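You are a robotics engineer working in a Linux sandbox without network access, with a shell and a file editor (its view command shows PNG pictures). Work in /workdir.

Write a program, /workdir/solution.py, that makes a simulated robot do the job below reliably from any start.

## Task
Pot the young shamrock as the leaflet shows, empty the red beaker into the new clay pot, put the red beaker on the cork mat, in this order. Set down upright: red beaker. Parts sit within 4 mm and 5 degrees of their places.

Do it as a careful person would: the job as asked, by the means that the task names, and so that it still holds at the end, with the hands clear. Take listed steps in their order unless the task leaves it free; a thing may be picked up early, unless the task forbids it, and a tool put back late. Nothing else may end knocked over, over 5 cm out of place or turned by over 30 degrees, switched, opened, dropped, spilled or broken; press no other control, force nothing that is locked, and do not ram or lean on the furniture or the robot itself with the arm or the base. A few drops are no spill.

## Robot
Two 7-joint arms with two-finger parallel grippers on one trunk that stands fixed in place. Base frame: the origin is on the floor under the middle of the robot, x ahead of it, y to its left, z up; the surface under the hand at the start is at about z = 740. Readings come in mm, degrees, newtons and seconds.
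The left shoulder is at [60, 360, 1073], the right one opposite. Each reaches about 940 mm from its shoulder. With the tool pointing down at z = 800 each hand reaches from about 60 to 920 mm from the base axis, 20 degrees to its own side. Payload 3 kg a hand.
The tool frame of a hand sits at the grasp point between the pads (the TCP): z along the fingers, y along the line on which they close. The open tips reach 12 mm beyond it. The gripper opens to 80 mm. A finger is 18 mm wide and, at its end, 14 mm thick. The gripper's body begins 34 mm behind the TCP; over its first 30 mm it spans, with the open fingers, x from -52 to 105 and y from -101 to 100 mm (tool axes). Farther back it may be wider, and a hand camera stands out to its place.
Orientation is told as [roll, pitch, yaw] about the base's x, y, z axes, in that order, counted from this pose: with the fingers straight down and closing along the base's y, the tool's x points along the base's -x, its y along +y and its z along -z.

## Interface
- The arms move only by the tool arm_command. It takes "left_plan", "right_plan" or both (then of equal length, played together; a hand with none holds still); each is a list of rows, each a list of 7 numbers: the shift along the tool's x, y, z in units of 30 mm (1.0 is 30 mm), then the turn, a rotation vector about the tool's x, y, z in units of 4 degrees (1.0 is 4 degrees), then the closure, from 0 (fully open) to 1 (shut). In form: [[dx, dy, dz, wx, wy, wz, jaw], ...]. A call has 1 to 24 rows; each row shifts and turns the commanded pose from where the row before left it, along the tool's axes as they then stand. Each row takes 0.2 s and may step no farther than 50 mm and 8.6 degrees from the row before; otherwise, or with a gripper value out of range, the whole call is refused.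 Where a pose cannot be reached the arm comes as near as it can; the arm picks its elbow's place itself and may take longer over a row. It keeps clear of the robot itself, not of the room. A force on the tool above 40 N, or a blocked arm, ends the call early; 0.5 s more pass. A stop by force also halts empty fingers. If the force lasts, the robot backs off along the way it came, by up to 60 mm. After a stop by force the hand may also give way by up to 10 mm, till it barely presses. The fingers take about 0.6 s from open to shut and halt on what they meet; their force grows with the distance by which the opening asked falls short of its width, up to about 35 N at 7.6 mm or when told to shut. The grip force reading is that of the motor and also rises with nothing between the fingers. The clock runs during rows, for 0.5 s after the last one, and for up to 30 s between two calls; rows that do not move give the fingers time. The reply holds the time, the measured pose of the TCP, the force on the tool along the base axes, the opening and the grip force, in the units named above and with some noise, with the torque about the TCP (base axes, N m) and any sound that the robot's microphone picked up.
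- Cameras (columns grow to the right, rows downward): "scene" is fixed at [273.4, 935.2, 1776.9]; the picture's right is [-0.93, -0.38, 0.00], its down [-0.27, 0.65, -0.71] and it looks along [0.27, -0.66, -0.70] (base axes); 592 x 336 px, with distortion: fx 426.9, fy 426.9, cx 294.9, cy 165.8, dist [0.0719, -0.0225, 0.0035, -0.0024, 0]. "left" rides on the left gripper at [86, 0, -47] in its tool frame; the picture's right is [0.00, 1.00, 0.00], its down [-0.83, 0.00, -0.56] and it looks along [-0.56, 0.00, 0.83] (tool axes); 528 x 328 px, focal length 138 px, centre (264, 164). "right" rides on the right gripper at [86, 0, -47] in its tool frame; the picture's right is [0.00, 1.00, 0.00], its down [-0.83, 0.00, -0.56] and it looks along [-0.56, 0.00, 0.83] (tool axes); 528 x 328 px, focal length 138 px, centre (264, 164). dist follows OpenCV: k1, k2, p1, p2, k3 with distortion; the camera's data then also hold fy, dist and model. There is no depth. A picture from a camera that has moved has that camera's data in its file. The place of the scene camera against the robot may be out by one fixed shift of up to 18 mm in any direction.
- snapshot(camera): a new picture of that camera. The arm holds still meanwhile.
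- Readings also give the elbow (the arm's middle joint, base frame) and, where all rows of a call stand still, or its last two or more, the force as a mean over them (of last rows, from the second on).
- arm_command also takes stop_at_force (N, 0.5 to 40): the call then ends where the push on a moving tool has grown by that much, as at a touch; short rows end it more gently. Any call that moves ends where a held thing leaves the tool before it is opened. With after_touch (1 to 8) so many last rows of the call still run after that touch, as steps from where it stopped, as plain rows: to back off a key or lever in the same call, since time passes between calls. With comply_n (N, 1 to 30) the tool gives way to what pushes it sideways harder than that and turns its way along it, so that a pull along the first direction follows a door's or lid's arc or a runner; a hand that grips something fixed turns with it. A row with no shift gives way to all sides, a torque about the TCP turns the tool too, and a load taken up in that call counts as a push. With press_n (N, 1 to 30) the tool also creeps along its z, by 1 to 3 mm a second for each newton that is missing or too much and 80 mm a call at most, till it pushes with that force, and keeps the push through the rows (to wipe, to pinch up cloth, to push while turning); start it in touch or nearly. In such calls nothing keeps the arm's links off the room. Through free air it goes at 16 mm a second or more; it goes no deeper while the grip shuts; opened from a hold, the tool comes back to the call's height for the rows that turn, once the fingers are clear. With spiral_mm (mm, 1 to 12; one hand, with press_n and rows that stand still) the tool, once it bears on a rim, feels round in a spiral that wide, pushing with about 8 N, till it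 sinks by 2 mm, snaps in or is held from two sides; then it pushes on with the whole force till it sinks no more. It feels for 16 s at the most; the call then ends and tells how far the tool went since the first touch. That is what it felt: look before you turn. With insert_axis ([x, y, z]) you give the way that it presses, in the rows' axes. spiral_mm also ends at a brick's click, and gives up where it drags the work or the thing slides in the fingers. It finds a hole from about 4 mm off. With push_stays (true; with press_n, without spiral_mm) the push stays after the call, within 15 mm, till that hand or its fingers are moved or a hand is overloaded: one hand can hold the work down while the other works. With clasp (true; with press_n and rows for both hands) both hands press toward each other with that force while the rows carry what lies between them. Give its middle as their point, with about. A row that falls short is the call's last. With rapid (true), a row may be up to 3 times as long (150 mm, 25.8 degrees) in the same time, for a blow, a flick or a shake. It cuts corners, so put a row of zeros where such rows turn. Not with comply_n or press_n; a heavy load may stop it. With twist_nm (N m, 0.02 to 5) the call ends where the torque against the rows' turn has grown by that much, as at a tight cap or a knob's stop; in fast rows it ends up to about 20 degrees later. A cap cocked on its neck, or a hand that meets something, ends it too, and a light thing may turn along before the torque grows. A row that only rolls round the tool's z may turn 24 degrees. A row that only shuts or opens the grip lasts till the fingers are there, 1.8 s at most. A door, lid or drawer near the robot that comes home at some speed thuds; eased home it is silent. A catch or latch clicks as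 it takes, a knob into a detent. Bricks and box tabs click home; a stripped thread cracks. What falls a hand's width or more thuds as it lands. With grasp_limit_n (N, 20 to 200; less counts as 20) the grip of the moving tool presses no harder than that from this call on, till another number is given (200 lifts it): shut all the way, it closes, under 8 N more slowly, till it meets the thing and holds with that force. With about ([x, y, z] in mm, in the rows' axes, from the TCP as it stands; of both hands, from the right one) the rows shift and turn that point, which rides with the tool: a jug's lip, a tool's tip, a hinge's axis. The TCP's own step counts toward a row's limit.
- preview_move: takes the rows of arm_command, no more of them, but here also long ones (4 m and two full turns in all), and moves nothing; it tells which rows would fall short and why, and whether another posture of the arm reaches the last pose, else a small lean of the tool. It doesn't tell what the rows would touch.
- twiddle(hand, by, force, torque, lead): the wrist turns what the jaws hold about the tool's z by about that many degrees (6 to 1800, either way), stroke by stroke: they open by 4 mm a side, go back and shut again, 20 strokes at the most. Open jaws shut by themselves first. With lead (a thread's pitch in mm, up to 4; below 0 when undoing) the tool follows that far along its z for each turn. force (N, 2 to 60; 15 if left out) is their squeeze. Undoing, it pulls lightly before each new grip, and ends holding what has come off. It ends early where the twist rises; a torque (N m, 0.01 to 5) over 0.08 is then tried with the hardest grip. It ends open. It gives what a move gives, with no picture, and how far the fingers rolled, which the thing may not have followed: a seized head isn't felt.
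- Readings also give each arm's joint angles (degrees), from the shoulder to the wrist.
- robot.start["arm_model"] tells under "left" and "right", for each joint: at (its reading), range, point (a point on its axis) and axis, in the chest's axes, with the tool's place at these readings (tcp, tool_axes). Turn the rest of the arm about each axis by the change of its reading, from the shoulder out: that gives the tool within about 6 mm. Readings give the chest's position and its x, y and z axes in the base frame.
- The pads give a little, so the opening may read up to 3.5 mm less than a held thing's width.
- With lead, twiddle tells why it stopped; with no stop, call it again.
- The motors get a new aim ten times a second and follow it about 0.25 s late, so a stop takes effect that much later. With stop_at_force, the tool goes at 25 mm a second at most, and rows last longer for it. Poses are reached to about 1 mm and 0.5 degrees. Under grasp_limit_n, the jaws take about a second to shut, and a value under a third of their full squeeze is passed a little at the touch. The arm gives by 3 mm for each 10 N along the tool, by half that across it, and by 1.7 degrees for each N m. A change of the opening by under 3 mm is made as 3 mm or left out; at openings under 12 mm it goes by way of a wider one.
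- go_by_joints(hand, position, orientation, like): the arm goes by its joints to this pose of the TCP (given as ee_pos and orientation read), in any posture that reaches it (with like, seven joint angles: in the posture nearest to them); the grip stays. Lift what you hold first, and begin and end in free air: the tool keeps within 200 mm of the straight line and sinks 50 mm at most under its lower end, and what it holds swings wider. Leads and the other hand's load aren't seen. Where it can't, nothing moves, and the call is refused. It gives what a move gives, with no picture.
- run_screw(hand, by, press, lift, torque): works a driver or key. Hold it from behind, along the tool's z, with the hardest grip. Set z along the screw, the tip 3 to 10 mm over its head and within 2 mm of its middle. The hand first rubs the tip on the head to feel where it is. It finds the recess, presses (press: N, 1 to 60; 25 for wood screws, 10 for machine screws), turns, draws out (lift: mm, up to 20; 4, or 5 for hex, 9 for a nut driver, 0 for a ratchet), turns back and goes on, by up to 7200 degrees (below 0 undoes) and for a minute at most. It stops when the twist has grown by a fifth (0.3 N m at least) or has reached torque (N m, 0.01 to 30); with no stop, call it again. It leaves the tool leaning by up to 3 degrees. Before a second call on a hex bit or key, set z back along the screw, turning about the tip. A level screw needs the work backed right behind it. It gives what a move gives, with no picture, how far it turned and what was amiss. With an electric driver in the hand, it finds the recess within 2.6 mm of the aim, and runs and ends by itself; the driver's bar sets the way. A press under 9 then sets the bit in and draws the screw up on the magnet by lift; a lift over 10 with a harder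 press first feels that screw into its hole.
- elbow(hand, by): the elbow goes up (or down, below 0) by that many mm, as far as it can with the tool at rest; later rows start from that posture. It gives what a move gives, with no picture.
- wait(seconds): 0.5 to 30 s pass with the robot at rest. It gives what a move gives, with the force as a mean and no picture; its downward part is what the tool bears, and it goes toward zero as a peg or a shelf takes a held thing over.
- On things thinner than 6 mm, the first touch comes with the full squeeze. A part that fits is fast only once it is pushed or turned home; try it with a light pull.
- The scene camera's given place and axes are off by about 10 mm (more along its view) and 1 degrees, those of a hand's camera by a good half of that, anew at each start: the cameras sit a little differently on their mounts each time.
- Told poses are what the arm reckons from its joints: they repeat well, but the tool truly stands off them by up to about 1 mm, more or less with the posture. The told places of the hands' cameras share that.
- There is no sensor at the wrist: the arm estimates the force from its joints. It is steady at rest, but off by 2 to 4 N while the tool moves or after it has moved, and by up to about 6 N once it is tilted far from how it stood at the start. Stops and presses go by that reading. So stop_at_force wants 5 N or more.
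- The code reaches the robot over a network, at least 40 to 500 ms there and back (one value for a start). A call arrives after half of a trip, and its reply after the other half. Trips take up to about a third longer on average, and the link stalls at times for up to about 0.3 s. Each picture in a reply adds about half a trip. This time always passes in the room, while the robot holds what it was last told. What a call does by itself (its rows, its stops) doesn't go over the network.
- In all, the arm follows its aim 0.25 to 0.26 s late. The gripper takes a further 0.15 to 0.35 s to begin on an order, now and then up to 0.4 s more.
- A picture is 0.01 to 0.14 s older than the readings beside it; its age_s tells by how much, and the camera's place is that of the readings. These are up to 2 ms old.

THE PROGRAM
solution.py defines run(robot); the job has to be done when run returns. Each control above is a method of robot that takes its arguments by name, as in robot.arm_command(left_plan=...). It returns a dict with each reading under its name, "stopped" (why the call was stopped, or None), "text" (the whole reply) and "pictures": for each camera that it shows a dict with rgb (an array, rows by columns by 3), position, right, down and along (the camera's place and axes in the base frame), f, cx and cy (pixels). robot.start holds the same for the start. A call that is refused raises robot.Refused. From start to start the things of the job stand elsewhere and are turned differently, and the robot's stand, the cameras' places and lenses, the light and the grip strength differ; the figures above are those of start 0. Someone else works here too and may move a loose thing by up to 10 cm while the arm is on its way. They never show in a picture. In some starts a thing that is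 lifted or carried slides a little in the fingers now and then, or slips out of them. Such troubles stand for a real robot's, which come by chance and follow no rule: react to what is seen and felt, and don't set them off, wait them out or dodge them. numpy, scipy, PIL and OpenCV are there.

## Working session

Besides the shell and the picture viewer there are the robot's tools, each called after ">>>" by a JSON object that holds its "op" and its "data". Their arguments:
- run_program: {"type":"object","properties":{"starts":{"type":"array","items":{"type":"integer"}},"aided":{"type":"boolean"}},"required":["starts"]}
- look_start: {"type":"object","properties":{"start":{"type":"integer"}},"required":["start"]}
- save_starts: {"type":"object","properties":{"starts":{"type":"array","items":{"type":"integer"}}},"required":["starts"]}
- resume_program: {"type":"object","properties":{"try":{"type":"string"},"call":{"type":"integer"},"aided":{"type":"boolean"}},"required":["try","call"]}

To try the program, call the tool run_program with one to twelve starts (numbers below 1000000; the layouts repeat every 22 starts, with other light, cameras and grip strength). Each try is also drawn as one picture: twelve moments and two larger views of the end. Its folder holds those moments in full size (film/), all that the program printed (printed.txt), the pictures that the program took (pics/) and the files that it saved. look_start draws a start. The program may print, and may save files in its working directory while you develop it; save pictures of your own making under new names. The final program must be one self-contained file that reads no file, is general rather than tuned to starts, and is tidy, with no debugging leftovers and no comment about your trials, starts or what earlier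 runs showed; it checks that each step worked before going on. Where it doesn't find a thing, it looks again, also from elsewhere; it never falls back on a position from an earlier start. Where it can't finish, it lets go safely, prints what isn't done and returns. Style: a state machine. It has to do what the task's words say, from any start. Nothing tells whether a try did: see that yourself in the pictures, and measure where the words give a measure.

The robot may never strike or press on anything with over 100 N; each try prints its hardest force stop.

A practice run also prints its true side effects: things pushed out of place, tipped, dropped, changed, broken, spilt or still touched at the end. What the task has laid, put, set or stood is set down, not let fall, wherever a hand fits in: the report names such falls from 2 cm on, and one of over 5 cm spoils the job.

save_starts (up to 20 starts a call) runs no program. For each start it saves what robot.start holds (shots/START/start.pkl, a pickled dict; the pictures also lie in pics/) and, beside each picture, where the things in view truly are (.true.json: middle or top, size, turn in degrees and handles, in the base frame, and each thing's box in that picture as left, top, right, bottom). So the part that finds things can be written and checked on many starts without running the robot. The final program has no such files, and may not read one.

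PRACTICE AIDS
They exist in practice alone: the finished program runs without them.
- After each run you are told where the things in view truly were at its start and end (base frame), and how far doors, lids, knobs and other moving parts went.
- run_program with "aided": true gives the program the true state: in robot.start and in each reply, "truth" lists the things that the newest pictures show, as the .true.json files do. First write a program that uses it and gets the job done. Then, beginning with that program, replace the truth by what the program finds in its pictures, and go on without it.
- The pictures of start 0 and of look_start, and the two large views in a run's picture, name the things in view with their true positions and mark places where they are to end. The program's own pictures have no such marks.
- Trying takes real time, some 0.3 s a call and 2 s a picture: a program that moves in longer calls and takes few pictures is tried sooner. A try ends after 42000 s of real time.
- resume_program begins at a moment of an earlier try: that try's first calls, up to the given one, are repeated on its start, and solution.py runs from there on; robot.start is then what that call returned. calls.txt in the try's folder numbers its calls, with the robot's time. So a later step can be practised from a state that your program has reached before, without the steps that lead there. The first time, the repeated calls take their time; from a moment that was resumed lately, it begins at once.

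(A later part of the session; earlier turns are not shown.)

```bash
cd /workdir && cat src/50_job.py
```

```text
# --------------------------------------------------------------------------------------------------------- job

STEPS = ("saucer", "pot", "drainage disc", "coir disc", "shamrock", "label", "soil", "soil", "beaker")

# What each part is aimed at while it is carried. The beaker hides its goals, so it goes by the last look at them.
BEARERS = {"saucer": ["stand"], "pot": ["stand", "saucer"], "drainage disc": ["stand", "pot"],
           "coir disc": ["stand", "pot"], "shamrock": ["stand", "pot"], "label": ["stand"], "soil": [], "beaker": []}

# How far a thing may sit from its place, how near those are brought that can be corrected, and in how many tries.
TOLERANCE, NEARLY, PATIENCE = 4.0, 20.0, 6
AIMS = {"saucer": 2.0, "pot": 2.2, "drainage disc": 2.5, "coir disc": 2.2, "shamrock": 2.0, "label": 2.5, "beaker": 3.0}

# How far off its place a disc leaves no room for a nudge between itself and the wall, and may still lie in the pot.
CRAMPED, POTTED = 8.0, 50.0

# The soil is poured from the robot's side, and shoves the upper parts in the pot away from it by so much.
SHOVES = {"coir disc": 0.4, "shamrock": 0.8}

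# Where the left camera surveys the table from, with the hand's azimuth and lean; the right one mirrors it.
SURVEY = (((570, 330, 1080), 0, -8), ((700, 400, 1050), -80, -15), ((600, 60, 1080), -15, -15),
          ((720, -10, 1040), 75, -10), ((550, 200, 1010), -25, 12))
CLOSE_UPS = ((-50, 110, 180), (0, 0, 200), (-50, -110, 180))
PARKED = (430.0, 480.0, 1120.0)
LANDMARKS = ("saucer", "pot", "beaker", "stand", "mat")
TALL = ("saucer", "pot", "shamrock", "label", "beaker")

# The tool's axes that an empty hand may choose from.
STANCES = [leaning(azimuth, lean) for azimuth in range(0, 360, 20) for lean in (-28, -14, 0, 14)]

# Where the label's stem feels for its slot, along and across it.
DABS = ((0, 0), (0, 1.8), (0, -1.8), (0, 3.6), (0, -3.6), (2.5, 0), (-2.5, 0))

# The force that counts as a touch, and the darkness of soil.
TOUCH, SOIL = 7.0, 0.967


class Stuck(Exception):
    """The job cannot go on."""


class Job:
    """The state machine. Each state is a method that returns the next state."""

    def __init__(self, robot):
        self.robot, self.readings = robot, dict(robot.start)
        self.arms = [Arm(robot, side, self.readings) for side in ("left", "right")]
        self.cameras = {arm: Camera() for arm in self.arms}
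        self.world, self.ground, self.doubted = World(), None, set()
        self.todo, self.flaws = list(STEPS), []
        self.tries, self.alarms, self.stumbles, self.pours = Counter(), Counter(), 0, []
        self.arm = self.name = self.transfer = self.handling = self.asides = self.held = self.delivery = None

    def run(self):
        state = self.survey
        try:
            while state:
                state = state()
        except (Stuck, self.robot.Refused) as reason:
            print("Stopped:", reason)
            self.give_up()
        for arm in self.arms:
            self.park(arm)
        for line in self.flaws + [step + ": not done" for step in dict.fromkeys(self.todo)]:
            print(line)

    # States

    def survey(self):
        """Look over the table with both hands, calibrate their cameras and find every thing."""
        views = self.sweep()
        for camera in self.cameras.values():
            camera.white = learn_white([view for view in views if view.camera is camera])
        for name in LANDMARKS:
            self.world[name] = search(name, views, self.world, margin=12)[0]
        fit(views, self.world, dict.fromkeys(LANDMARKS, RESTING), (8, 6, 4, 3, 2, 1.5), tuple(self.cameras.values()))
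        missing = [name for name in [*SEARCHES, "drainage disc"] if name != "block" and not self.find(name, views)]
        for name in missing:
            self.world.pop(name, None)
        for name in missing:
            if name != "leaflet" and not self.seek(name):
                raise Stuck("cannot find the " + name)
        turns = [self.world["stand"] @ upright(yaw=yaw) for yaw in (0, 180)]
        self.world["stand"] = max(turns, key=lambda pose: darkness(views, self.world, apply(pose, SLOT[None])))
        self.ground = cv2.convexHull(np.vstack([apply(pose, SHAPES[name].skin)[:, :2]
                                                for name, pose in self.world.items()]).astype(np.float32))
        if not self.examine("shamrock"):
            self.doubted.add("shamrock")
        return self.locate

    def locate(self):
        """Find again whatever is not where it was thought to be; what bears other things comes first."""
        while self.doubted:
            name = min(self.doubted, key=list(SHAPES).index)
            potted = name in DISCS and name in self.stack()
            if not (potted and self.examine(name, "stand") or self.seek(name)):
                raise Stuck("cannot find the " + name)
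            self.doubted.remove(name)
        return self.judge

    def judge(self):
        """A step is done when its thing has been seen in its place; one that is nearly there is tried again."""
        step, miss = self.todo[0], self.miss()
        final = miss < NEARLY and self.tries[step] >= PATIENCE
        if miss < (TOLERANCE if final else AIMS.get(step, TOLERANCE)):
            self.todo.pop(0)
        elif final:
            self.flaws.append("%s: %.0f mm off its place" % (self.todo.pop(0), miss))
        return self.choose if self.todo else self.review

    def choose(self):
        """Plan the next transfer: the next step itself, or one that makes room for it."""
        step = self.todo[0]
        self.tries[step] += 1
        if self.tries[step] > 2 * PATIENCE:
            raise Stuck("too many tries at the " + step)
        if step == "saucer" and self.miss() < NEARLY:
            return self.press
        name, goals = self.task()
        self.transfer = self.plan(name, goals) or self.miss() > TOLERANCE and self.plan(name, goals, daring=True)
        if not self.transfer:
            if self.miss() > NEARLY:
                raise Stuck("no way to handle the " + step)
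            self.tries[step] = PATIENCE
            return self.judge
        self.arm, self.name = self.transfer.arm, self.transfer.name
        self.asides = None if self.transfer.goals is goals else self.transfer.goals
        self.world[self.name], self.handling = self.transfer.start, handling_of(self.name, self.world)
        return self.approach

    def approach(self):
        """Bring the open jaws round the thing by stages, looking at each whether it is still there."""
        arm, name, grip = self.arm, self.name, self.transfer.grip
        before, opening = backed(grip, STANDOFF), self.handling.gap
        rise = max(0.0, SHAPES[name].height + 12 - apply(before, gripper_points(opening))[:, 2].min())
        rise, up = (30.0, self.world[name][2, :3]) if self.handling is RIGHTING else (rise, UP)
        stages = densified([shifted(before, up * rise), before, grip][int(rise < 5):], step=30)
        if not self.travel(arm, self.world[name] @ stages[0], self.transfer.joints, opening):
            return self.recover
        for stage in [*stages[1:], grip]:
            view = self.look(arm)
            self.watch(view)
            if (self.doubted or not self.confirm(name, view, faint=stage is grip)
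                    or not arm.follow([self.world[name] @ stage], step=10, stop_at_force=TOUCH)):
                return self.recover
        return self.grasp

    def grasp(self):
        """Close the jaws and lift; their opening and the camera tell whether the thing is held."""
        arm, handling = self.arm, self.handling
        arm.set_jaws(0, grasp_limit_n=handling.squeeze)
        if not handling.widths[0] < arm.opening < handling.widths[1]:
            return self.recover
        self.held = inverse(arm.pose) @ self.world[self.name] @ frame(UP * -SQUEEZED * (handling is RIGHTING))
        self.stumbles = 0
        if arm.follow([shifted(arm.pose, UP * 24)], step=8) and self.weigh_up(self.look(arm)):
            return self.carry
        return self.recover

    def carry(self):
        """Take the thing to just above its goal, and correct that by sight until both agree."""
        arm, name = self.arm, self.name
        bearers = BEARERS[self.todo[0]] if self.asides is None else ["block"] * (name == "label")
        for looks in range(6):
            if self.todo[0] == "soil" and self.asides is None and self.slid():
                return self.divert
            start = arm.pose @ self.held
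            goals = self.task()[1] if self.asides is None else self.asides
            self.delivery = plan_delivery(arm, name, start, goals, self.world)
            if not self.delivery:
                return self.divert
            if not arm.follow(self.delivery.path @ inverse(self.held), step=25, turn=5):
                return self.recover
            end = self.delivery.path[-1]
            distance, angle = apart(start, shifted(end, UP * (start - end)[2, 3]))
            if looks == 5 or looks and distance < 2.5 and angle < 2:
                uses = {"label": self.nudge, "pot": self.dump, "beaker": self.pour}
                return self.set_down if goals.shape[1] == 1 else uses[name]
            view = self.look(arm)
            if not self.weigh_up(view):
                return self.recover
            if not all(self.confirm(bearer, view) for bearer in bearers):
                if not self.seek(bearers[0]):
                    self.doubted.add(bearers[0])
                    return self.divert
                if "block" in bearers or name == "saucer" and not self.workable():
                    return self.divert

    def divert(self):
        """Head for a free spot: the thing has served its turn, or this grip will not do for its goal."""
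        self.stumbles += 1
        self.asides = self.free_places()
        return self.carry if self.stumbles <= 6 else self.recover

    def press(self):
        """Jiggle the saucer home with the fingertips. One that is wedged aslant looks shifted toward its high side."""
        saucer = self.world["saucer"] = upright(*place_of(self.world["saucer"])[:2], self.seat()[2, 3])
        above = place_of(saucer) + 34 * heading(bearing(place_of(saucer - self.seat()))) + UP * 22
        if self.go_to(np.array([backed(frame(above, axes), 12) for axes in STANCES]), opening=4):
            self.arm.follow([shifted(self.arm.pose, UP * -24)], step=1.5, stop_at_force=TOUCH)
            self.arm.follow([shifted(self.arm.pose, UP * -8)], step=0.6, shake=4.0)
            self.arm.follow([shifted(self.arm.pose, UP * STANDOFF)], step=10)
        self.name, self.asides = "saucer", None
        self.tries["saucer"] += PATIENCE // 2
        return self.check

    def nudge(self):
        """Lower the label's stem behind a disc, push, and draw back the same way."""
        arm = self.arm
        above, behind, home = np.array([self.delivery.path[-1], *self.delivery.goal]) @ inverse(self.held)
        if arm.follow([behind], step=5, stop_at_force=TOUCH):
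            arm.follow([home], step=1)
            arm.follow([behind], step=2)
        self.doubted.add(self.todo[0])
        return self.divert if arm.follow([above], step=10) else self.recover

    def dump(self):
        """Shake the discs out of the pot onto the table, and start afresh from the pot."""
        tools = self.delivery.goal @ inverse(self.held)
        dumped = (self.arm.follow(tools[:-2], step=15, turn=4) and self.arm.follow(tools[-2:], linger=10, shake=4.0)
                  and self.arm.follow(shifted(tools[::-1], UP * 60), step=15, turn=4))
        for disc in DISCS[:DISCS.index(self.todo[0]) + 1]:
            self.world[disc] = upright(*place_of(self.delivery.goal[0])[:2], TABLE)
            self.doubted.add(disc)
        self.todo, self.asides = list(STEPS[STEPS.index("pot"):]), None
        self.tries = Counter(dump=self.tries["dump"] + 1)
        return self.carry if dumped else self.recover

    def pour(self):
        """Tip the beaker slowly, shaking it, with its lip between the leaves and the rim, and right it again.

        A tipped beaker may slide toward the leaves, so it goes by short moves and is measured after each.
        """
        def move(poses, **options):
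            return self.arm.follow(poses @ inverse(self.held), **options) and self.weigh_up(self.look(self.arm))

        goal, first = self.delivery.goal, len(LEAD_IN)
        legs = goal[first + 1:HALF + 1 if self.todo[1] == "soil" else None].reshape(-1, LEG // 2, 4, 4)
        poured = (move(goal[:first], step=15, turn=4) and move(goal[first:first + 1], step=5, turn=1.5)
                  and all(move(leg, linger=3.4, shake=4.5) for leg in legs))
        if poured:
            self.robot.wait(seconds=1.0)
            self.todo.pop(0)
            self.pours.append(goal)
        reached = np.argmin([apart(self.arm.pose @ self.held, pose)[1] for pose in goal])
        # The way back needs only one pass along the rim. An empty beaker takes it higher up, clear of the heap.
        swept = STAGES[reached::-1, 3] < 1
        back = goal[reached::-1][~swept | np.logical_and.accumulate(swept)]
        rise = 0 if self.todo[0] == "soil" else 40
        return self.carry if move(shifted(back, UP * rise), step=10, turn=3.5) and poured else self.recover

    def set_down(self):
        """Lower the thing until it rests, let go and draw back."""
        arm, name, goal = self.arm, self.name, self.delivery.goal[0]
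        level = (self.seat() if self.asides is None else self.asides[0, 0])[2, 3]
        overshoot = 1.5 * (goal[2, 3] < level + 1 and name != "shamrock")
        tool = goal @ inverse(self.held)
        aim = self.feel_for_slot(tool) if name == "label" else tool
        if aim is not None:
            arm.follow([shifted(aim, UP * -overshoot)], step=5, stop_at_force=TOUCH)
        if not self.holding():
            return self.recover
        if (arm.pose - tool)[2, 3] > (12 if self.handling is RIGHTING else 4) and self.stumbles < 6:
            self.stumbles += 1
            arm.follow([shifted(arm.pose, UP * 20)], step=10)
            return self.carry
        self.world[name] = upright(*place_of(goal)[:2], level, yaw_of(goal))
        self.release()
        return self.check

    def check(self):
        """Measure where the thing has come to rest. The floor of the beaker shows red if the soil is out."""
        bearers = [] if self.asides is not None else ["mat" if self.name == "beaker" else "stand"]
        views = self.examine(self.name, *bearers)
        if not views:
            self.doubted.add(self.name)
        elif self.todo == ["beaker"] and darkness(views, self.world, apply(self.world["beaker"], ring(12, 6))) > SOIL:
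            if len(self.pours) < 3:
                self.todo.insert(0, "soil")
            else:
                self.flaws.append("soil: some seems to be left in the beaker")
        return self.locate

    def recover(self):
        """A move was cut short. With the thing still in hand, find another way; else draw back and look again."""
< truncated lines 285-319 >
...he present step is from its place."""
        step = self.todo[0]
        if step == "soil" or toppled(step, self.world):
            return np.inf
        return np.linalg.norm(place_of(self.world[step] - self.seat()))

    def task(self):
        """The thing to take in hand for the present step, and its goals."""
        step = self.todo[0]
        if step == "soil":
            return "beaker", pourings(self.world, *self.pours[-1:])
        if step in DISCS and self.miss() < NEARLY:
            return "label", nudgings(step, self.world[step], self.seat())
        return step, seatings(step, self.seat())

    def plan(self, name, goals, daring=False):
        """A transfer toward the goals.

        An awkward stand is moved first, a toppled shamrock is stood up, and a disc that defies nudges is dumped.
        """
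        step, arms, world, ground = self.todo[0], self.arms, self.world, self.ground
        for arm in arms:
            arm.daring = daring
        awkward = step == "saucer" and self.tries[step] < PATIENCE and not self.workable()
        astray = step in DISCS and TOLERANCE < self.miss() < POTTED and self.tries["dump"] < 3
        stubborn = astray and (self.miss() > CRAMPED or self.tries[step] >= PATIENCE)
        loose = [thing for thing in reversed(self.todo) if thing not in ("soil", "label")]
        if toppled(name, world):
            goals = free_placings(arms, name, world, ground)
        return (awkward and plan_stand(arms, world, ground)
                or stubborn and plan_dump(arms, world, ground)
                or plan_step(arms, name, goals, world, ground, loose)
                or astray and not stubborn and plan_dump(arms, world, ground))

    def free_places(self):
        """The goals of putting the held thing aside; the label stands only in its block."""
        if self.name == "label":
            return placings("label", shifted(self.world["block"], UP * LABEL_RISE))
        return free_placings([self.arm], self.name, self.world.moved(self.name, self.arm.pose @ self.held), self.ground)

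    # Looking

    def look(self, arm):
        picture = self.robot.snapshot(camera=arm.side)["pictures"][arm.side]
        load = World({self.name: arm.pose @ self.held} if self.held is not None and arm is self.arm else {})
        return View(picture, self.cameras[arm], arm.pose, arm.opening, load)

    def sweep(self):
        """Pictures of the whole table."""
        views = []
        for arm in self.arms:
            for eye, azimuth, lean in SURVEY:
                axes = leaning(azimuth * arm.outward, lean)
                tool = frame(np.multiply(eye, (1, arm.outward, 1)) - axes @ LENS, axes)
                self.travel(arm, tool, arm.chain.solve(tool[None])[0][0])
                views.append(self.look(arm))
        return views

    def look_from(self, eye, target):
        """A picture from a given place, as a list that is empty if no hand gets there."""
        tools = [frame(eye - axes @ LENS, axes) for axes in STANCES if (axes @ GAZE) @ unit(target - eye) > 0.925]
        return [self.look(self.arm)] if self.go_to(np.array(tools)) else []

    def find(self, name, views, region=TABLE_REGION, base=TABLE):
        """Search the views for a thing that stands at some height. True if it is found."""
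        if name == "drainage disc":
            result = fit_holes(views, region, frame(UP * base))
            found = result.support > 0.65
        else:
            pose, score = search(name, views, self.world, LEAFLET_REGION if name == "leaflet" else region, base)
            pose = shifted(pose, UP * LABEL_RISE * (name == "label" and base == TABLE))
            result = fit(views, self.world.moved(name, pose), {name: RESTING})[name]
            found = score > 0.3 and (result.support > SURE or name in ("shamrock", "leaflet"))
        if found:
            self.note(name, result.pose)
        return found

    def note(self, name, pose):
        """Enter a thing's new pose, and take along what it bears or belongs to."""
        if name in ("stand", "block") and name in self.world:
            pose = pose @ upright(yaw=180 * (abs(wrapped(yaw_of(pose) - yaw_of(self.world[name]))) > 90))
        if name in ROUND and name in self.world:
            pose = pose @ upright(yaw=yaw_of(self.world[name]) - yaw_of(pose))
        if name in self.world and "stand" in self.world and name in (stack := self.stack()):
            change = pose @ inverse(self.world[name])
            self.world.update({part: change @ self.world[part] for part in stack[stack.index(name):]})
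        if name == "label" and (name not in self.world or apart(self.world[name], self.world["block"])[0] < 10):
            self.world["block"] = shifted(pose, UP * -LABEL_RISE)
        self.world[name] = pose

    def confirm(self, name, view, faint=False):
        """False if a view shows that a thing is not where it is thought to be; else its pose is refined."""
        result = measure(name, view, self.world.without(*view.load))
        if result.count < FEW or toppled(name, self.world) or name == "shamrock" and result.pose[2, 3] > TABLE + 20:
            return True
        near = np.linalg.norm(place_of(result.pose - self.world[name])) < 7
        if near and result.support > (0.7 if name == "stand" else SURE):
            # Seen at a slant, holes tell too little of their distance to go by.
            self.note(name, self.world[name] if name == "drainage disc" else result.pose)
            return True
        return near and faint and result.support > GONE or not self.alarm(name)

    def alarm(self, name):
        """Whether to heed a view that misses a thing: one found again and again in one step is just hard to see."""
        self.alarms[len(self.todo), name] += 1
        return self.alarms[len(self.todo), name] <= 2

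    def watch(self, view):
        """Doubt the tall things on the table that a view shows to be gone."""
        for name in set(TALL) - set(self.stack()) - {self.name}:
            if np.linalg.norm(place_of(self.world[name]) - view.eye) < 400:
                result = fit_leaves(view, self.world) if name == "shamrock" else measure(name, view, self.world)
                if result.count >= FEW and result.support < GONE and self.alarm(name):
                    self.doubted.add(name)

    def examine(self, name, *bearers):
        """Measure a thing, and those that bear it, from close above; the list of views is empty if it is not there."""
        foot = place_of(self.world[name])
        eye = foot + UP * (FOLIAGE_EYE if name == "shamrock" else SHAPES[name].height + 190)
        for view in self.look_from(eye - 130 * self.world[name][:3, 1] * (name == "label"), foot):
            self.watch(view)
            self.doubted.update(bearer for bearer in bearers if not self.confirm(bearer, view))
            result = (fit_foliage(view, self.world[name]) if name == "shamrock"
                      else measure(name, view, self.world, RESTING))
            if result.support > SURE:
                self.note(name, result.pose)
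                return [view]
        return []

    def seek(self, name):
        """Look for a thing round its last place, then all over the table. True if it is found."""
        def found(views, region, base=TABLE):
            if name == "shamrock":
                return self.inspect(name, views, region) or self.find(name, views, region, base) and self.examine(name)
            return self.inspect(name, views, region) if name in ROUND else self.find(name, views, region, base)

        if name in self.world:
            views, last = [], self.world[name]
            for side in (1, -1):
                views += self.look_round(place_of(last), side)
                familiar = views and name != "shamrock" and (name not in ROUND or name in self.stack())
                result = familiar and measure(name, views[-1], self.world)
                if result and result.count >= FEW and result.support > 0.75:
                    # A glance past a load is too coarse for small corrections.
                    if self.held is None or np.linalg.norm(place_of(result.pose - last)) > 5:
                        self.note(name, result.pose)
                    return True
            if views and (last[2, 3] > TABLE + 3 and found(views, surroundings(last, 140), last[2, 3])
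                          or found(views, surroundings(last, 240))):
                return True
        return self.held is None and found(self.sweep(), TABLE_REGION)

    def inspect(self, name, views, region):
        """Look closely, from three sides, at the likeliest place of a round thing. True if it is there."""
        place = place_of(fit_holes(views, region, frame(UP * TABLE)).pose if name == "drainage disc"
                         else search(name, views, World(), region)[0])
        views = [view for eye in CLOSE_UPS for view in self.look_from(place + eye + UP * SHAPES[name].height, place)]
        result = views and fit_fallen(name, views, self.world.without(name, *self.doubted), place)
        if result and result.support > 0.65:
            self.note(name, result.pose)
        return result and result.support > 0.65

    def look_round(self, target, side):
        """A picture of a place from one side, as a list that is empty if no hand gets there."""
        if self.held is None:
            return self.look_from(target + (-130, 70 * side, 320), target)
        arm = self.arm
        delivery = plan_peek(arm, self.name, arm.pose @ self.held, target, side, self.world)
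        return [self.look(arm)] if delivery and arm.follow(delivery.path @ inverse(self.held)) else []

    def weigh_up(self, view):
        """Measure how the thing sits in the hand. False if it is not there."""
        name, handling = self.name, self.handling
        if not self.holding() or handling is RIGHTING:
            return self.holding()
        # The shamrock hangs loosely, and stands up on its foot again when it is let go.
        pivot = view.load[name] if name == "shamrock" else view.tool
        result = fit_brim(view) if name == "beaker" else measure(name, view, view.load, handling.play, pivot)
        # The label may be seen at so flat an angle that only a clear slide tells more than the grip does.
        if result.support > SURE and (name != "label" or apart(result.pose, view.load[name])[0] > 3):
            standing = upright(*place_of(result.pose), yaw_of(view.load[name]))
            self.held = inverse(view.tool) @ (standing if name == "shamrock" else result.pose)
        return True

    def slid(self):
        """Whether the thing has moved far from where it was gripped."""
        return apart(self.held, inverse(self.transfer.grip))[0] > 4

    # Moving

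    def go_to(self, tools, opening=80):
        """Take either empty hand to one of some poses. True if one got there."""
        for arm in sorted(self.arms, key=lambda arm: (arm is not self.arm, -arm.outward * tools[0, 1, 3])):
            choice = plan_pose(arm, tools, opening, self.world)
            if choice and self.travel(arm, *choice, opening):
                return True
        return False

    def travel(self, arm, tool, joints, opening=80):
        """Take an empty hand to a pose, straight if that is free and else from above. True if it got there."""
        for other in self.arms:
            if other is not arm:
                self.park(other)
        self.arm, arm.closure = arm, 1 - opening / 80
        way = densified([arm.pose, tool])
        posture = passable(arm, arm.joints, way, self.world)
        if (posture is None or posture_change(posture, joints) > 0.8
                or self.world.clearance(way, gripper_points(80), 40.0).min() < 25):
            high = aloft(tool)
            arm.follow([aloft(arm.pose)])
            posture = passable(arm, joints, [tool, high], World())
            if posture is None or not arm.swing(high, posture):
                return False
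            return arm.follow([shifted(tool, UP * min(90, (high - tool)[2, 3]))]) and arm.follow(
                [tool], step=8, stop_at_force=TOUCH)
        return arm.follow([tool], step=45, turn=8)

    def feel_for_slot(self, tool):
        """Dab the label's stem round its slot. The tool's goal, moved over to where the stem went in; or None."""
        arm = self.arm
        for dab in DABS:
            aim = shifted(tool, self.delivery.goal[0, :3, :2] @ dab)
            arm.follow([shifted(aim, UP * 18)], step=5)
            arm.follow([shifted(aim, UP * 8)], step=1.5, stop_at_force=TOUCH - 1)
            if not self.holding() or (arm.pose - tool)[2, 3] < 11:
                return shifted(tool, place_of(arm.pose - tool) * (1, 1, 0))
            arm.follow([shifted(arm.pose, UP * 5)], step=5)
        return None

    def park(self, arm):
        tool = frame(np.multiply(PARKED, (1, arm.outward, 1)), POINTING_DOWN)
        if apart(arm.pose, tool)[0] > 20:
            arm.follow([aloft(arm.pose)])
            arm.swing(tool, arm.chain.solve(tool[None])[0][0])

    def release(self):
        """Open the jaws and draw back. Leaves that are wedged on a finger keep the jaws apart, and are shaken off."""
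        arm, gripped = self.arm, self.arm.closure == 1
        for opening in self.handling.release if gripped else ():
            arm.set_jaws(opening)
        self.held = None
        arm.follow([backed(arm.pose, STANDOFF)], step=10)
        for _ in range(8 if gripped and self.handling is RIGHTING else 0):
            arm.set_jaws(0)
            wedged = arm.opening > 10
            arm.set_jaws(80)
            if not wedged:
                break
            arm.follow([arm.pose], linger=8, shake=15.0)

    def let_go(self):
        """Lower whatever is still held until it rests or the open hand would fit no deeper, and release it."""
        arm, name = self.arm, self.name
        if self.held is not None:
            load = arm.pose @ self.held
            self.world[name] = self.world.settled(name, load)
            if self.holding():
                way = densified([arm.pose, shifted(arm.pose, UP * (self.world[name] - load)[2, 3])], step=3)
                gaps = self.world.without(name).clearance(way, gripper_points(self.handling.release[-1]))
                arm.follow([way[np.append(gaps[1:] < 1, True).argmax()]], step=5, stop_at_force=TOUCH)
        self.release()

    def holding(self):
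        return self.held is not None and not self.arm.slipped and self.arm.opening > self.handling.widths[0] - 2

    def give_up(self):
        """Put whatever is still held down on a free spot."""
        if self.holding():
            load = self.arm.pose @ self.held
            delivery = plan_delivery(self.arm, self.name, load, self.free_places(), self.world)
            if delivery:
                self.arm.follow(delivery.path @ inverse(self.held))
            self.let_go()


def run(robot):
    Job(robot).run()
```

```bash
cd /workdir && sed -n 283,322p src/50_job.py
```

```text
    def recover(self):
        """A move was cut short. With the thing still in hand, find another way; else draw back and look again."""
        if self.holding():
            self.stumbles += 1
            if self.stumbles < 6:
                return self.carry if self.stumbles < 3 else self.divert
        self.let_go()
        self.doubted.add(self.name)
        return self.locate

    def review(self):
        """Make sure that the pour has left the shamrock in its place; with soil round it, it cannot be moved again."""
        if not (self.examine("shamrock", "stand")
                and apart(self.world["shamrock"], self.world["stand"] @ SEATS["shamrock"])[0] < TOLERANCE):
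            self.flaws.append("shamrock: seems to be off its place after the pour")

    # What the states share: goals

    def seat(self):
        """The place of the thing of the present step; a part of the stack also keeps near to the one below it."""
        step = self.todo[0]
        if step not in SEATS:
            return shifted(self.world["mat"], UP * SHAPES["mat"].height)
        seat = shifted(self.world["stand"] @ SEATS[step], (-SHOVES.get(step, 0.0), 0, 0))
        below = seat if step in ("saucer", "label") else self.world[STEPS[STEPS.index(step) - 1]]
        return shifted(seat, place_of(below - seat) * (1, 1, 0) / 3)

    def stack(self):
        """The stand and the parts that it bears, from the bottom up."""
        return ["stand"] + [part for part, seat in SEATS.items()
                            if part in self.world and apart(self.world[part], self.world["stand"] @ seat)[0] < NEARLY]

    def workable(self):
        return workable(self.arms, self.world, self.world["stand"])

    def miss(self):
        """How far the thing of the present step is from its place."""
        step = self.todo[0]
        if step == "soil" or toppled(step, self.world):
            return np.inf
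```

```bash
cd /workdir && cat src/40_planner.py
```

```text
# ------------------------------------------------------------------------------------------------------- grips

# A way to take a thing: the tool's pose in the thing's frame, and how much it is disliked.
Grip = namedtuple("Grip", "tool cost")

# How a thing is handled: its grips, the jaws' opening before the grip, on the thing and by stages after it, the
# squeeze, how far above its seat it may be let go where the hand fits no deeper, and its play in the tool's axes.
# The beaker may cling to one pad, so the jaws close in on it again to nudge it off.
Handling = namedtuple("Handling", "grips gap widths release squeeze drop play")

# The hand does not reach the pot's floor. A disc that falls flat may skid far aside, so it is let go tipped.
TIPPED = 9.0

# How far things move along their x while they are let go: away from a hand at the rim, or toward a low edge.
DRIFTS = {"saucer": -0.7, "pot": -0.5, "drainage disc": -0.3, "coir disc": 1.7}


def wall_grips(point, azimuth, lean, depth, sways=(0,)):
    """One finger on each side of a wall that faces an azimuth; the fingers lean inward and may sway along it."""
    return [Grip(backed(frame(point, leaning(azimuth + 180, lean) @ turning(UP * side) @ turning((0, sway, 0))),
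                        abs(sway) / 7 - depth), abs(sway) / 20) for side in (90, -90) for sway in sways]


def disc_grips(height):
    """The more the hand leans in the pot, the farther the disc has to fall; the last leans only serve to fetch it."""
    return [Grip(backed(frame(UP * (height - 4 + max(0, lean - 12) / 7), leaning(0, TIPPED + lean, camera_up)), 10),
                 abs(lean) / 5) for lean in (0, 7, -7, 14, -14, 19, 25, 31) for camera_up in (False, True)]


def tuft_grip(azimuth, radius, aside, height, skew, lean, cost):
    """A pinch on one tuft of leaves: the root ball is too soft to be gripped."""
    place = radius * heading(azimuth) + aside * heading(azimuth + 90) + UP * height
    return Grip(frame(place, leaning(azimuth + 180 + skew, lean)), cost)


HANDLING = {
    "stand": Handling([grip for azimuth, radius in ((0, 77.7), (90, 77.7), (180, 77.7), (270, 93.6)) for grip in
                       wall_grips(RECESS + radius * heading(azimuth) + UP * 21, azimuth, 0, 0, (0, 20, -20))],
                      68, (17, 56), (66,), 200, 0, (6, 1, 4, 3, 6, 2)),
    "saucer": Handling(wall_grips((68.7, 0, 26.4), 0, 27, 2), 22, (2.5, 9), (18,), 200, 20, (6, 0.7, 4, 5, 8, 2)),
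    "pot": Handling(wall_grips((67.5, 0, 86), 0, 7, 5), 34, (4.5, 12), (24,), 200, 0, (6, 1, 4, 8, 8, 2)),
    "drainage disc": Handling(disc_grips(12), 78, (51, 58), (57, 62), 20, 36, (3, 1, 3, 0, 0, 0)),
    "coir disc": Handling(disc_grips(13), 78, (51, 58), (57, 62), 20, 24, (3, 1, 3, 0, 0, 0)),
    "shamrock": Handling([tuft_grip(17, 13, -1.5, 104, -11, 22, 0), tuft_grip(17, 13, -1.5, 104, -11, 29, 0.3),
                          tuft_grip(165, 12, 2, 110, -4, 23, 2), tuft_grip(165, 12, 2, 110, -4, 29, 2.3),
                          tuft_grip(235, 13.5, 0, 105, -13, 13, 6), tuft_grip(306, 14, -6, 107, -13, 15, 10),
                          tuft_grip(306, 14, -6, 107, -13, 24, 12), tuft_grip(91, 8, 0, 109, -18, 15, 16)],
                         80, (28, 41), (44, 80), 20, 0, (4, 4, 1, 3, 3, 0)),
    "label": Handling([Grip(frame(UP * height, leaning(90, lean)), cost)
                       for lean, height, cost in ((20, 38, 0), (28, 38, 1), (35, 38, 2), (13, 42, 1.5), (7, 47, 3),
                                                  (19, 48, 3), (28, 48, 3), (-19, 48, 3), (-28, 48, 3))],
                      72, (52, 57), (68,), 200, 0, (3, 0.5, 3, 0.5, 6, 1)),
    "beaker": Handling([Grip(backed(frame(UP * 70, leaning(0, 89.5, True)), 2), 0)],
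                       80, (49, 58), (80, 62, 80, 62, 80), 200, 0, (6, 0.5, 2, 1, 8, 1)),
}
DISCS = ("drainage disc", "coir disc")
ROUND = ("saucer", "pot", *DISCS, "beaker")

# A toppled shamrock is taken by its uppermost leaves, only to be stood up again. Its x axis is then taken to be
# level, and the jaws squeeze it some way toward its foot.
RIGHTING = HANDLING["shamrock"]._replace(widths=(22, 76), grips=[
    Grip(frame((0, -19, height), leaning(84, lean, camera_up)), cost + abs(lean - 40) / 12)
    for height, cost in ((84, 0), (94, 4)) for lean in (30, 45, 60, 75, 90) for camera_up in (False, True)])
SQUEEZED = 15.0

# The pour: at each tilt of the beaker, how far its lip is from the pot's axis and above the pot's foot, and where it
# is in its sweep along the rim. Soil heaps up steeply, so the lip goes to and fro while most of it flows; the last
# crumbs lock together and only slide off a very steep wall.
POUR = np.array([(0, 104, 250, 1), (30, 94, 226, 1), (60, 76, 168, 1), (80, 64, 122, 1), (100, 62, 95, 1),
                 (115, 63.5, 101, 1), (117.5, 64.5, 102, 0), (120, 65, 104, 1), (122.5, 65.5, 106, 0),
                 (125, 66.5, 109, 1), (127.5, 67.5, 112, 0), (140, 72, 125, 0), (152, 72, 141, 0)])
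LEAD_IN = (0, 0.5, 1, 1.5, 2, 3)
LEG = 6
STAGES = np.transpose([np.interp([*LEAD_IN, *4 + np.arange(8 * LEG + 1) / LEG], range(len(POUR)), column)
                       for column in POUR.T])
LIP = np.array([29.0, 0.0, 140.0])

# One heap would reach the rim, so the soil goes to two places. The stages at which the lip is midway in its sweep,
# and at which half of the soil is out.
MIDWAY, HALF = len(LEAD_IN) + 3 * LEG // 2, len(LEAD_IN) + 3 * LEG

# The ways to pour: where the lip ends, seen from the shamrock, on which side the hand is, and how wide the sweep is.
# The best come first: a narrow sweep makes a high heap, and the last crumbs glance off leaves that reach far out.
POURS = sorted(product(range(0, 360, 10), (90, -90, 60, -60), (65, 48, 30)),
               key=lambda pour: FOLIAGE[pour[0] // 10] - pour[2] / 2)

# The tilts of the pot while discs are shaken out of it, and how far its foot is from where they come to lie.
DUMP = ((0, 0), (25, 50), (50, 90), (75, 120), (85, 130), (100, 160), (100, 210))


def toppled(name, world):
    return name == "shamrock" and world[name][2, 2] < 0.96


def handling_of(name, world):
    return RIGHTING if toppled(name, world) else HANDLING[name]


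def spins(pose, step=15):
    return np.array([pose @ upright(yaw=yaw) for yaw in range(0, 360, step)])


def aspects(name, pose):
    """The poses that a thing may be said to have: a round one has many."""
    return spins(pose, 6 if name in DISCS else 15) if name in ROUND else pose[None]


def placings(name, pose):
    """The goals of setting a thing down. A goal is a sequence of the thing's poses."""
    return (spins(pose) if name in ROUND + ("shamrock",) else pose[None])[:, None]


def seatings(name, pose):
    """The goals of bringing a thing to its seat."""
    tip = frame((-DRIFTS.get(name, 0.0), 0, 0), turning((0, TIPPED * (name in DISCS), 0)))
    return placings(name, pose) @ tip


def nudgings(name, disc, seat):
    """The goals of pushing a disc in the pot to its seat with the label's stem, which gets deeper than a finger."""
    goals = []
    for skew, lean, face in product((0, 15, -15, 30, -30), (28, 24, 32), (0, 180)):
        line = upright(*place_of(disc), bearing(place_of(seat - disc)) - 90 + skew)
        way = place_of(inverse(line) @ seat)[1]
        # The stem's face meets the disc's upper edge 5 mm above the stem's end.
        touch = frame((0, -SHAPES[name].radius, SHAPES[name].height), turning((-lean, 0, 0))) @ frame((0, -2, -5))
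        goals.append([line @ shifted(touch, (0, y, 0)) @ upright(yaw=face) for y in (-1.0, way)])
    return np.array(goals)


def pourings(world, earlier=None):
    """The goals of pouring, well away from an earlier one."""
    def stage(side, sweep, tilt, radius, height, share):
        # The beaker is skewed so that the hand stays off the leaves, and rolled so that the hand need not go so far.
        sense = np.sign(side)
        lip = upright(yaw=sense * sweep * share) @ upright(-radius, 0, height, -9 * sense)
        roll = side + (85 * sense - side) * share * sweep / 100
        return lip @ frame(axes=turning((0, tilt, 0))) @ upright(*-LIP, roll)

    swings = {kind: np.array([stage(*kind, *row) for row in STAGES]) for kind in {pour[1:] for pour in POURS}}
    middle = place_of(world["pot"]) + place_of(world["shamrock"] - world["pot"]) * (0.5, 0.5, 0)
    goals = np.array([upright(*middle, yaw_of(world["shamrock"]) + end + 180) @ swings[side, sweep]
                      for end, side, sweep in POURS])
    if earlier is None:
        return goals
    return goals[np.linalg.norm(apply((goals - earlier)[:, MIDWAY], LIP[None])[:, 0], axis=1) > 72]


# ---------------------------------------------------------------------------------------------------- planning

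STANDOFF = 45.0

Transfer = namedtuple("Transfer", "cost arm name start grip joints goals")
Delivery = namedtuple("Delivery", "path goal")


def densified(poses, step=25.0, turn=10.0):
    dense = [poses[0]]
    for first, second in zip(poses, poses[1:]):
        count = int(max(np.divide(apart(first, second), (step, turn)))) + 1
        dense += [blend(first, second, share / count) for share in range(1, count + 1)]
    return np.array(dense)


def aloft(tool):
    """A tool pose, raised until the hand passes over everything on the table."""
    return shifted(tool, UP * max(0.0, TABLE + 350 - 100 * tool[2, 2] ** 2 - tool[2, 3]))


def assess(arm, tools, riders, world, margin):
    """The cost of each sequence of tool poses, infinite if it is out of reach or too tight, and its first posture."""
    count, length = tools.shape[:2]
    costs, joints, gaps = np.full(count, np.inf), np.zeros((count, 7)), np.zeros(count)
    near = np.linalg.norm(place_of(backed(tools, HAND)) - arm.chain.shoulder, axis=-1).max(axis=1) < REACH
    gaps[near] = [world.clearance(sequence, riders).min() for sequence in tools[near]]
    free = gaps >= margin * arm.caution
    if free.any():
        postures, strain = arm.chain.solve(tools[free].reshape(-1, 4, 4), arm.caution)
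        strain[arm.chain.clearance(postures, world) < 6 * arm.caution] = np.inf
        costs[free] = strain.reshape(-1, length).max(axis=1) + 20 / (gaps[free] + 5)
        joints[free] = postures[::length]
    return costs, joints


def passable(arm, joints, tools, world):
    """The last posture on a way through tool poses; None if the arm cannot follow it or would touch something."""
    postures, strain = arm.chain.trace(joints, densified(tools), arm.caution)
    free = np.isfinite(strain) and arm.chain.clearance(postures, world).min() > 5 * arm.caution - 1
    return postures[-1] if free else None


def assess_picks(arm, name, starts, grip, world):
    tools = starts @ grip
    before = backed(tools, STANDOFF)
    keys = np.stack([tools, before, shifted(before, UP * 60), np.array([aloft(tool) for tool in before])], axis=1)
    return assess(arm, keys, gripper_points(HANDLING[name].gap), world.without(name), 2.0)


def assess_goals(arm, name, goals, grip, world):
    """The cost and first posture of each goal, and the goals raised to where the hand fits.

    Goals of several poses come in the order of their merit.
    """
    handling, world = HANDLING[name], world.without(name)
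    riders = gripper_points(handling.release[-1])
    if goals.shape[1] > 1:
        riders = np.vstack([gripper_points(handling.widths[1]), apply(inverse(grip), SHAPES[name].skin)])
        costs, joints = assess(arm, goals[:, ::3] @ grip, riders, world.without(*DISCS), 1.0)
        for k in np.flatnonzero(np.isfinite(costs)):
            costs[k] += np.inf if passable(arm, joints[k], goals[k] @ grip, world) is None else 0.0
        return costs + np.linspace(0, 15, len(goals)), joints, goals
    goals, tight = goals.copy(), np.ones(len(goals), bool)
    # A thing that has slid upward in the jaws may have to drop that much farther.
    slide = max(0.0, min(each.tool[2, 3] for each in handling.grips) - grip[2, 3])
    for _ in range(int(handling.drop + slide) // 2):
        tools = goals[tight, 0] @ grip
        tight[tight] = (world.clearance(tools, riders, 3.0) < 1.5) | (backed(tools, HAND)[:, 2, 3] < TABLE + WRIST)
        if not tight.any():
            break
        goals[tight, 0, 2, 3] += 2
    tools = goals[:, 0] @ grip
    return (*assess(arm, np.stack([tools, backed(tools, STANDOFF)], axis=1), riders, world, 1.5), goals)


def carry_path(name, start, end, turn, nod, grip, world):
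    """Poses of a thing from start to end: it turns about the vertical, nods on the way and passes low over others."""
    turned = frame(place_of(start), turning(UP * turn) @ start[:3, :3])
    turns = abs(turn) / 10, nod / 4, apart(turned, end)[1] / 20
    count = int(max(np.linalg.norm(place_of(end - start)[:2]) / 25, *turns)) + 2
    shares = np.linspace(0, 1, count)[:, None]
    track = np.array([blend(turned, end, share) for share in shares])
    nods = np.minimum(1.0, 2 * np.sin(np.pi * shares)) * (0, nod, 0)
    track[:, :3, :3] = turning((shares - 1) * turn * UP) @ track[:, :3, :3] @ turning(nods)
    riders = np.vstack([SHAPES[name].skin, apply(grip, gripper_points(HANDLING[name].widths[1]))])
    track[1:-1, 2, 3] = min(start[2, 3], end[2, 3])
    tight = np.ones(count, bool)
    while tight.any():
        tight[tight] = world.clearance(track[tight], riders) < 22
        track[tight, 2, 3] += 8
    heights = maximum_filter1d(track[:, 2, 3], 5)
    track[:, 2, 3] = np.minimum(np.maximum.accumulate(heights), np.maximum.accumulate(heights[::-1])[::-1])
    return track


def deliver(arm, joints, name, start, goal, grip, world):
    """The way on which an arm takes a held thing from its pose to just above a goal; None if there is none."""
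    world = world.without(name)
    turn = wrapped(yaw_of(goal[0]) - yaw_of(start))
    turns = [turn, turn - 360 * np.sign(turn)][:1 + (abs(turn) > 90)]
    # A level hand gets from pointing left to pointing right only by nodding, which the deep beaker allows.
    for nod, turn in product((0, 60) if name == "beaker" else (0,), turns):
        path = carry_path(name, start, goal[0], turn, nod, grip, world)
        if passable(arm, joints, np.concatenate([[start], path, goal]) @ grip, world) is not None:
            return Delivery(path, goal)
    return None


def posture_change(first, second):
    return np.abs(first - second) @ (0.3, 0.3, 1.0, 0.3, 1.5, 0.5, 0.5)


def plan_delivery(arm, name, start, goals, world):
    """The best way to one of the goals for the thing that an arm holds."""
    grip = inverse(start) @ arm.pose
    costs, joints, goals = assess_goals(arm, name, goals, grip, world)
    costs += posture_change(joints, arm.joints) + np.linalg.norm(place_of(goals[:, 0] - start), axis=1) / 100
    ways = (deliver(arm, arm.joints, name, start, goals[k], grip, world)
            for k in np.argsort(costs)[:12] if np.isfinite(costs[k]))
    return next(filter(None, ways), None)


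def plan_transfer(arms, name, goals, world):
    """The best arm and grip to take a thing to one of the goals; None if there is none."""
    starts, options = aspects(name, world[name]), []
    for arm, grip in product(arms, handling_of(name, world).grips):
        pick_costs, picks = assess_picks(arm, name, starts, grip.tool, world)
        if np.isfinite(pick_costs).any():
            goal_costs, places, raised_goals = assess_goals(arm, name, goals, grip.tool, world)
            costs = grip.cost + pick_costs[:, None] + goal_costs + posture_change(picks[:, None], places)
            options += [(Transfer(costs[i, j], arm, name, starts[i], grip.tool, picks[i], goals), raised_goals[j])
                        for i, j in zip(*np.nonzero(np.isfinite(costs)))]
    for transfer, goal in sorted(options, key=lambda option: option[0].cost)[:25]:
        arm, tool = transfer.arm, transfer.start @ transfer.grip
        before = backed(tool, STANDOFF)
        if (passable(arm, transfer.joints, [tool, before, aloft(before)], world.without(name)) is not None
                and deliver(arm, transfer.joints, name, transfer.start, goal, transfer.grip, world)):
            return transfer
    return None


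def free_spots(name, world, ground):
    """Places on the known ground where a thing can be put aside, and the room round it there."""
    spots = raised(grid_of(TABLE_REGION, 20.0), TABLE).reshape(-1, 3)
    spots = spots[[cv2.pointPolygonTest(ground, tuple(spot[:2]), True) > 0.7 * SHAPES[name].radius for spot in spots]]
    room = np.min([world.without(name).distance(spots + UP * z, 180.0, table=False) for z in (3, 80)], axis=0)
    room -= SHAPES[name].radius
    return spots[room > 14], room[room > 14]


def spread_spots(arms, name, world, ground, central):
    """A few free spots, well apart: the roomy and near ones first, and if asked those that both arms reach."""
    spots, room = free_spots(name, world, ground)
    reaches = [np.linalg.norm((spots - arm.chain.shoulder)[:, :2], axis=1) for arm in arms]
    reach = np.max(reaches, axis=0) if central else np.min(reaches, axis=0) + 30
    # The shamrock only hangs by its leaves, so its way is kept short.
    ways = np.linalg.norm(spots - place_of(world[name]), axis=1) / (60 if name == "shamrock" else 300)
    costs = np.maximum(reach, 730) / 30 + 100 / room + ways
    for _ in range(8):
        if np.isfinite(costs).any():
            spot = spots[costs.argmin()]
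            costs[np.linalg.norm(spots - spot, axis=1) < 55] = np.inf
            yield spot


def free_placings(arms, name, world, ground):
    """The goals of setting a thing down on any of a few free spots."""
    spots = spread_spots(arms, name, world, ground, False)
    return np.reshape([spins(frame(spot)) for spot in spots], (-1, 1, 4, 4))


def pickable(arms, name, world):
    return any(np.isfinite(assess_picks(arm, name, aspects(name, world[name]), grip.tool, world)[0]).any()
               for arm, grip in product(arms, handling_of(name, world).grips))


def plan_detour(arms, name, goals, world, ground, other, limit):
    """Put the thing itself, or another one that is in its way, aside, so that the transfer costs less than a limit."""
    if not pickable(arms, other, world):
        return None
    for spot in spread_spots(arms, other, world, ground, other == name):
        options = []
        for yaw in range(0, 360, 60) if other == name == "shamrock" else [0]:
            aside = upright(*spot, yaw)
            second = plan_transfer(arms, name, goals, world.moved(other, aside))
            if second and second.cost < limit:
                any_turn = other in ROUND or other != name
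                options.append((second.cost, placings(other, aside) if any_turn else aside[None, None]))
        for _, asides in sorted(options, key=lambda option: option[0]):
            first = plan_transfer(arms, other, asides, world)
            if first:
                return first
    return None


def plan_clearing(arms, name, goals, world, ground, loose):
    """Where no single detour helps, put the loose thing that is nearest to the thing or its goal farther away."""
    def nearness(place):
        return min(np.linalg.norm((place - place_of(pose))[:2]) for pose in (world[name], goals[0, -1]))

    for other in sorted(set(loose) - {name}, key=lambda other: nearness(place_of(world[other]))):
        for spot in spread_spots(arms, other, world, ground, False):
            if nearness(spot) > max(220.0, nearness(place_of(world[other])) + 50):
                transfer = plan_transfer(arms, other, placings(other, frame(spot)), world)
                if transfer:
                    return transfer
    return None


def plan_step(arms, name, goals, world, ground, loose):
    """The next transfer toward taking a thing to a goal; it may put a loose thing, or this one, aside first."""
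    direct = plan_transfer(arms, name, goals, world)
    if direct and direct.cost < 15:
        return direct
    limit = direct.cost - 6 if direct else np.inf
    for other in loose:
        freed = other != name and plan_transfer(arms, name, goals, world.without(other))
        detour = freed and freed.cost < limit and plan_detour(arms, name, goals, world, ground, other, limit)
        if detour:
            return detour
    transfer = name in loose and plan_detour(arms, name, goals, world, ground, name, limit) or direct
    hopeful = not transfer and (name in loose or plan_transfer(arms, name, goals, world.without(*loose)))
    return plan_clearing(arms, name, goals, world, ground, loose) if hopeful else transfer


def assembled(world, stand):
    return World({**world, "stand": stand, **{name: stand @ seat for name, seat in SEATS.items()}})


def workable(arms, world, stand):
    """Whether, with the stand in this pose, a disc can be nudged any way, the label put in and the soil poured."""
    def easy(name, goals, world):
        transfer = plan_transfer(arms, name, goals, world)
        return transfer and transfer.cost < 16

    done = assembled(world, stand).without("beaker").moved("label", world["label"])
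    disc, grip = done["drainage disc"], HANDLING["beaker"].grips[0].tool
    return (easy("label", (stand @ SEATS["label"])[None, None], done)
            and all(easy("label", nudgings("drainage disc", shifted(disc, 4 * heading(azimuth)), disc),
                         done.without("shamrock")) for azimuth in range(0, 360, 90))
            and any(np.isfinite(assess_goals(arm, "beaker", pourings(done), grip, assembled(done, stand))[0]).any()
                    for arm in arms))


def plan_stand(arms, world, ground):
    """The smallest move of the stand that makes it workable; None if there is none."""
    def effort(stand):
        distance, turn = apart(stand, world["stand"])
        reach = min(np.linalg.norm(place_of(stand) - arm.chain.shoulder) for arm in arms)
        return distance / 44 + turn / 26 + 3 * (distance > 45 or turn > 27) + reach / 200

    stands = [shifted(world["stand"], distance * heading(azimuth)) @ upright(yaw=turn)
              for distance in (0, 30, 44, 70, 100, 140) for azimuth in range(0, 360 if distance else 1, 30)
              for turn in (0, 13, -13, 26, -26, 50, -50, 90, -90, 135, -135, 180)]
    skin = SHAPES["stand"].skin
    for stand in sorted(stands, key=effort) if pickable(arms, "stand", world) else ():
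        if (min(cv2.pointPolygonTest(ground, tuple(p[:2]), True) for p in apply(stand, skin[::7])) > -15
                and world.without("stand").clearance(stand[None], skin, table=False)[0] > 10
                and workable(arms, world, stand)):
            transfer = plan_transfer(arms, "stand", stand[None, None], world)
            if transfer:
                return transfer
    return None


def plan_dump(arms, world, ground):
    """The transfer that lays the pot over on a free spot, with the hand on top, and draws it from under the discs."""
    def stage(tilt, shift):
        axes = turning((0, -tilt, 0))
        return frame((shift, 0, 8 - (SHAPES["pot"].skin @ axes[2]).min()), axes)

    swing = np.array([stage(*row) for row in DUMP])
    goals = [pose @ swing for spot in spread_spots(arms, "pot", world, ground, False) for pose in spins(frame(spot))]
    return goals and plan_transfer(arms, "pot", np.array(goals), world)


def plan_pose(arm, tools, opening, world):
    """The easiest of some poses for an empty hand, and its posture; None if none will do."""
    costs, joints = assess(arm, tools[:, None], gripper_points(opening), world, 12.0)
    best = np.argmin(costs + posture_change(joints, arm.joints))
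    return (tools[best], joints[best]) if np.isfinite(costs[best]) else None


def plan_peek(arm, name, start, target, side, world):
    """The way to a pose from which the camera of a loaded hand sees the target past one side of the load."""
    grip = inverse(start) @ arm.pose
    goals = []
    for axes in (spins(start) @ grip)[:, :3, :3]:
        eye = target - 380 * unit(axes @ (GAZE + (0, 0.9 * side, 0)) - 0.3 * UP)
        goals.append([frame(eye - axes @ LENS, axes) @ inverse(grip)])
    return plan_delivery(arm, name, start, np.array(goals), world)
```

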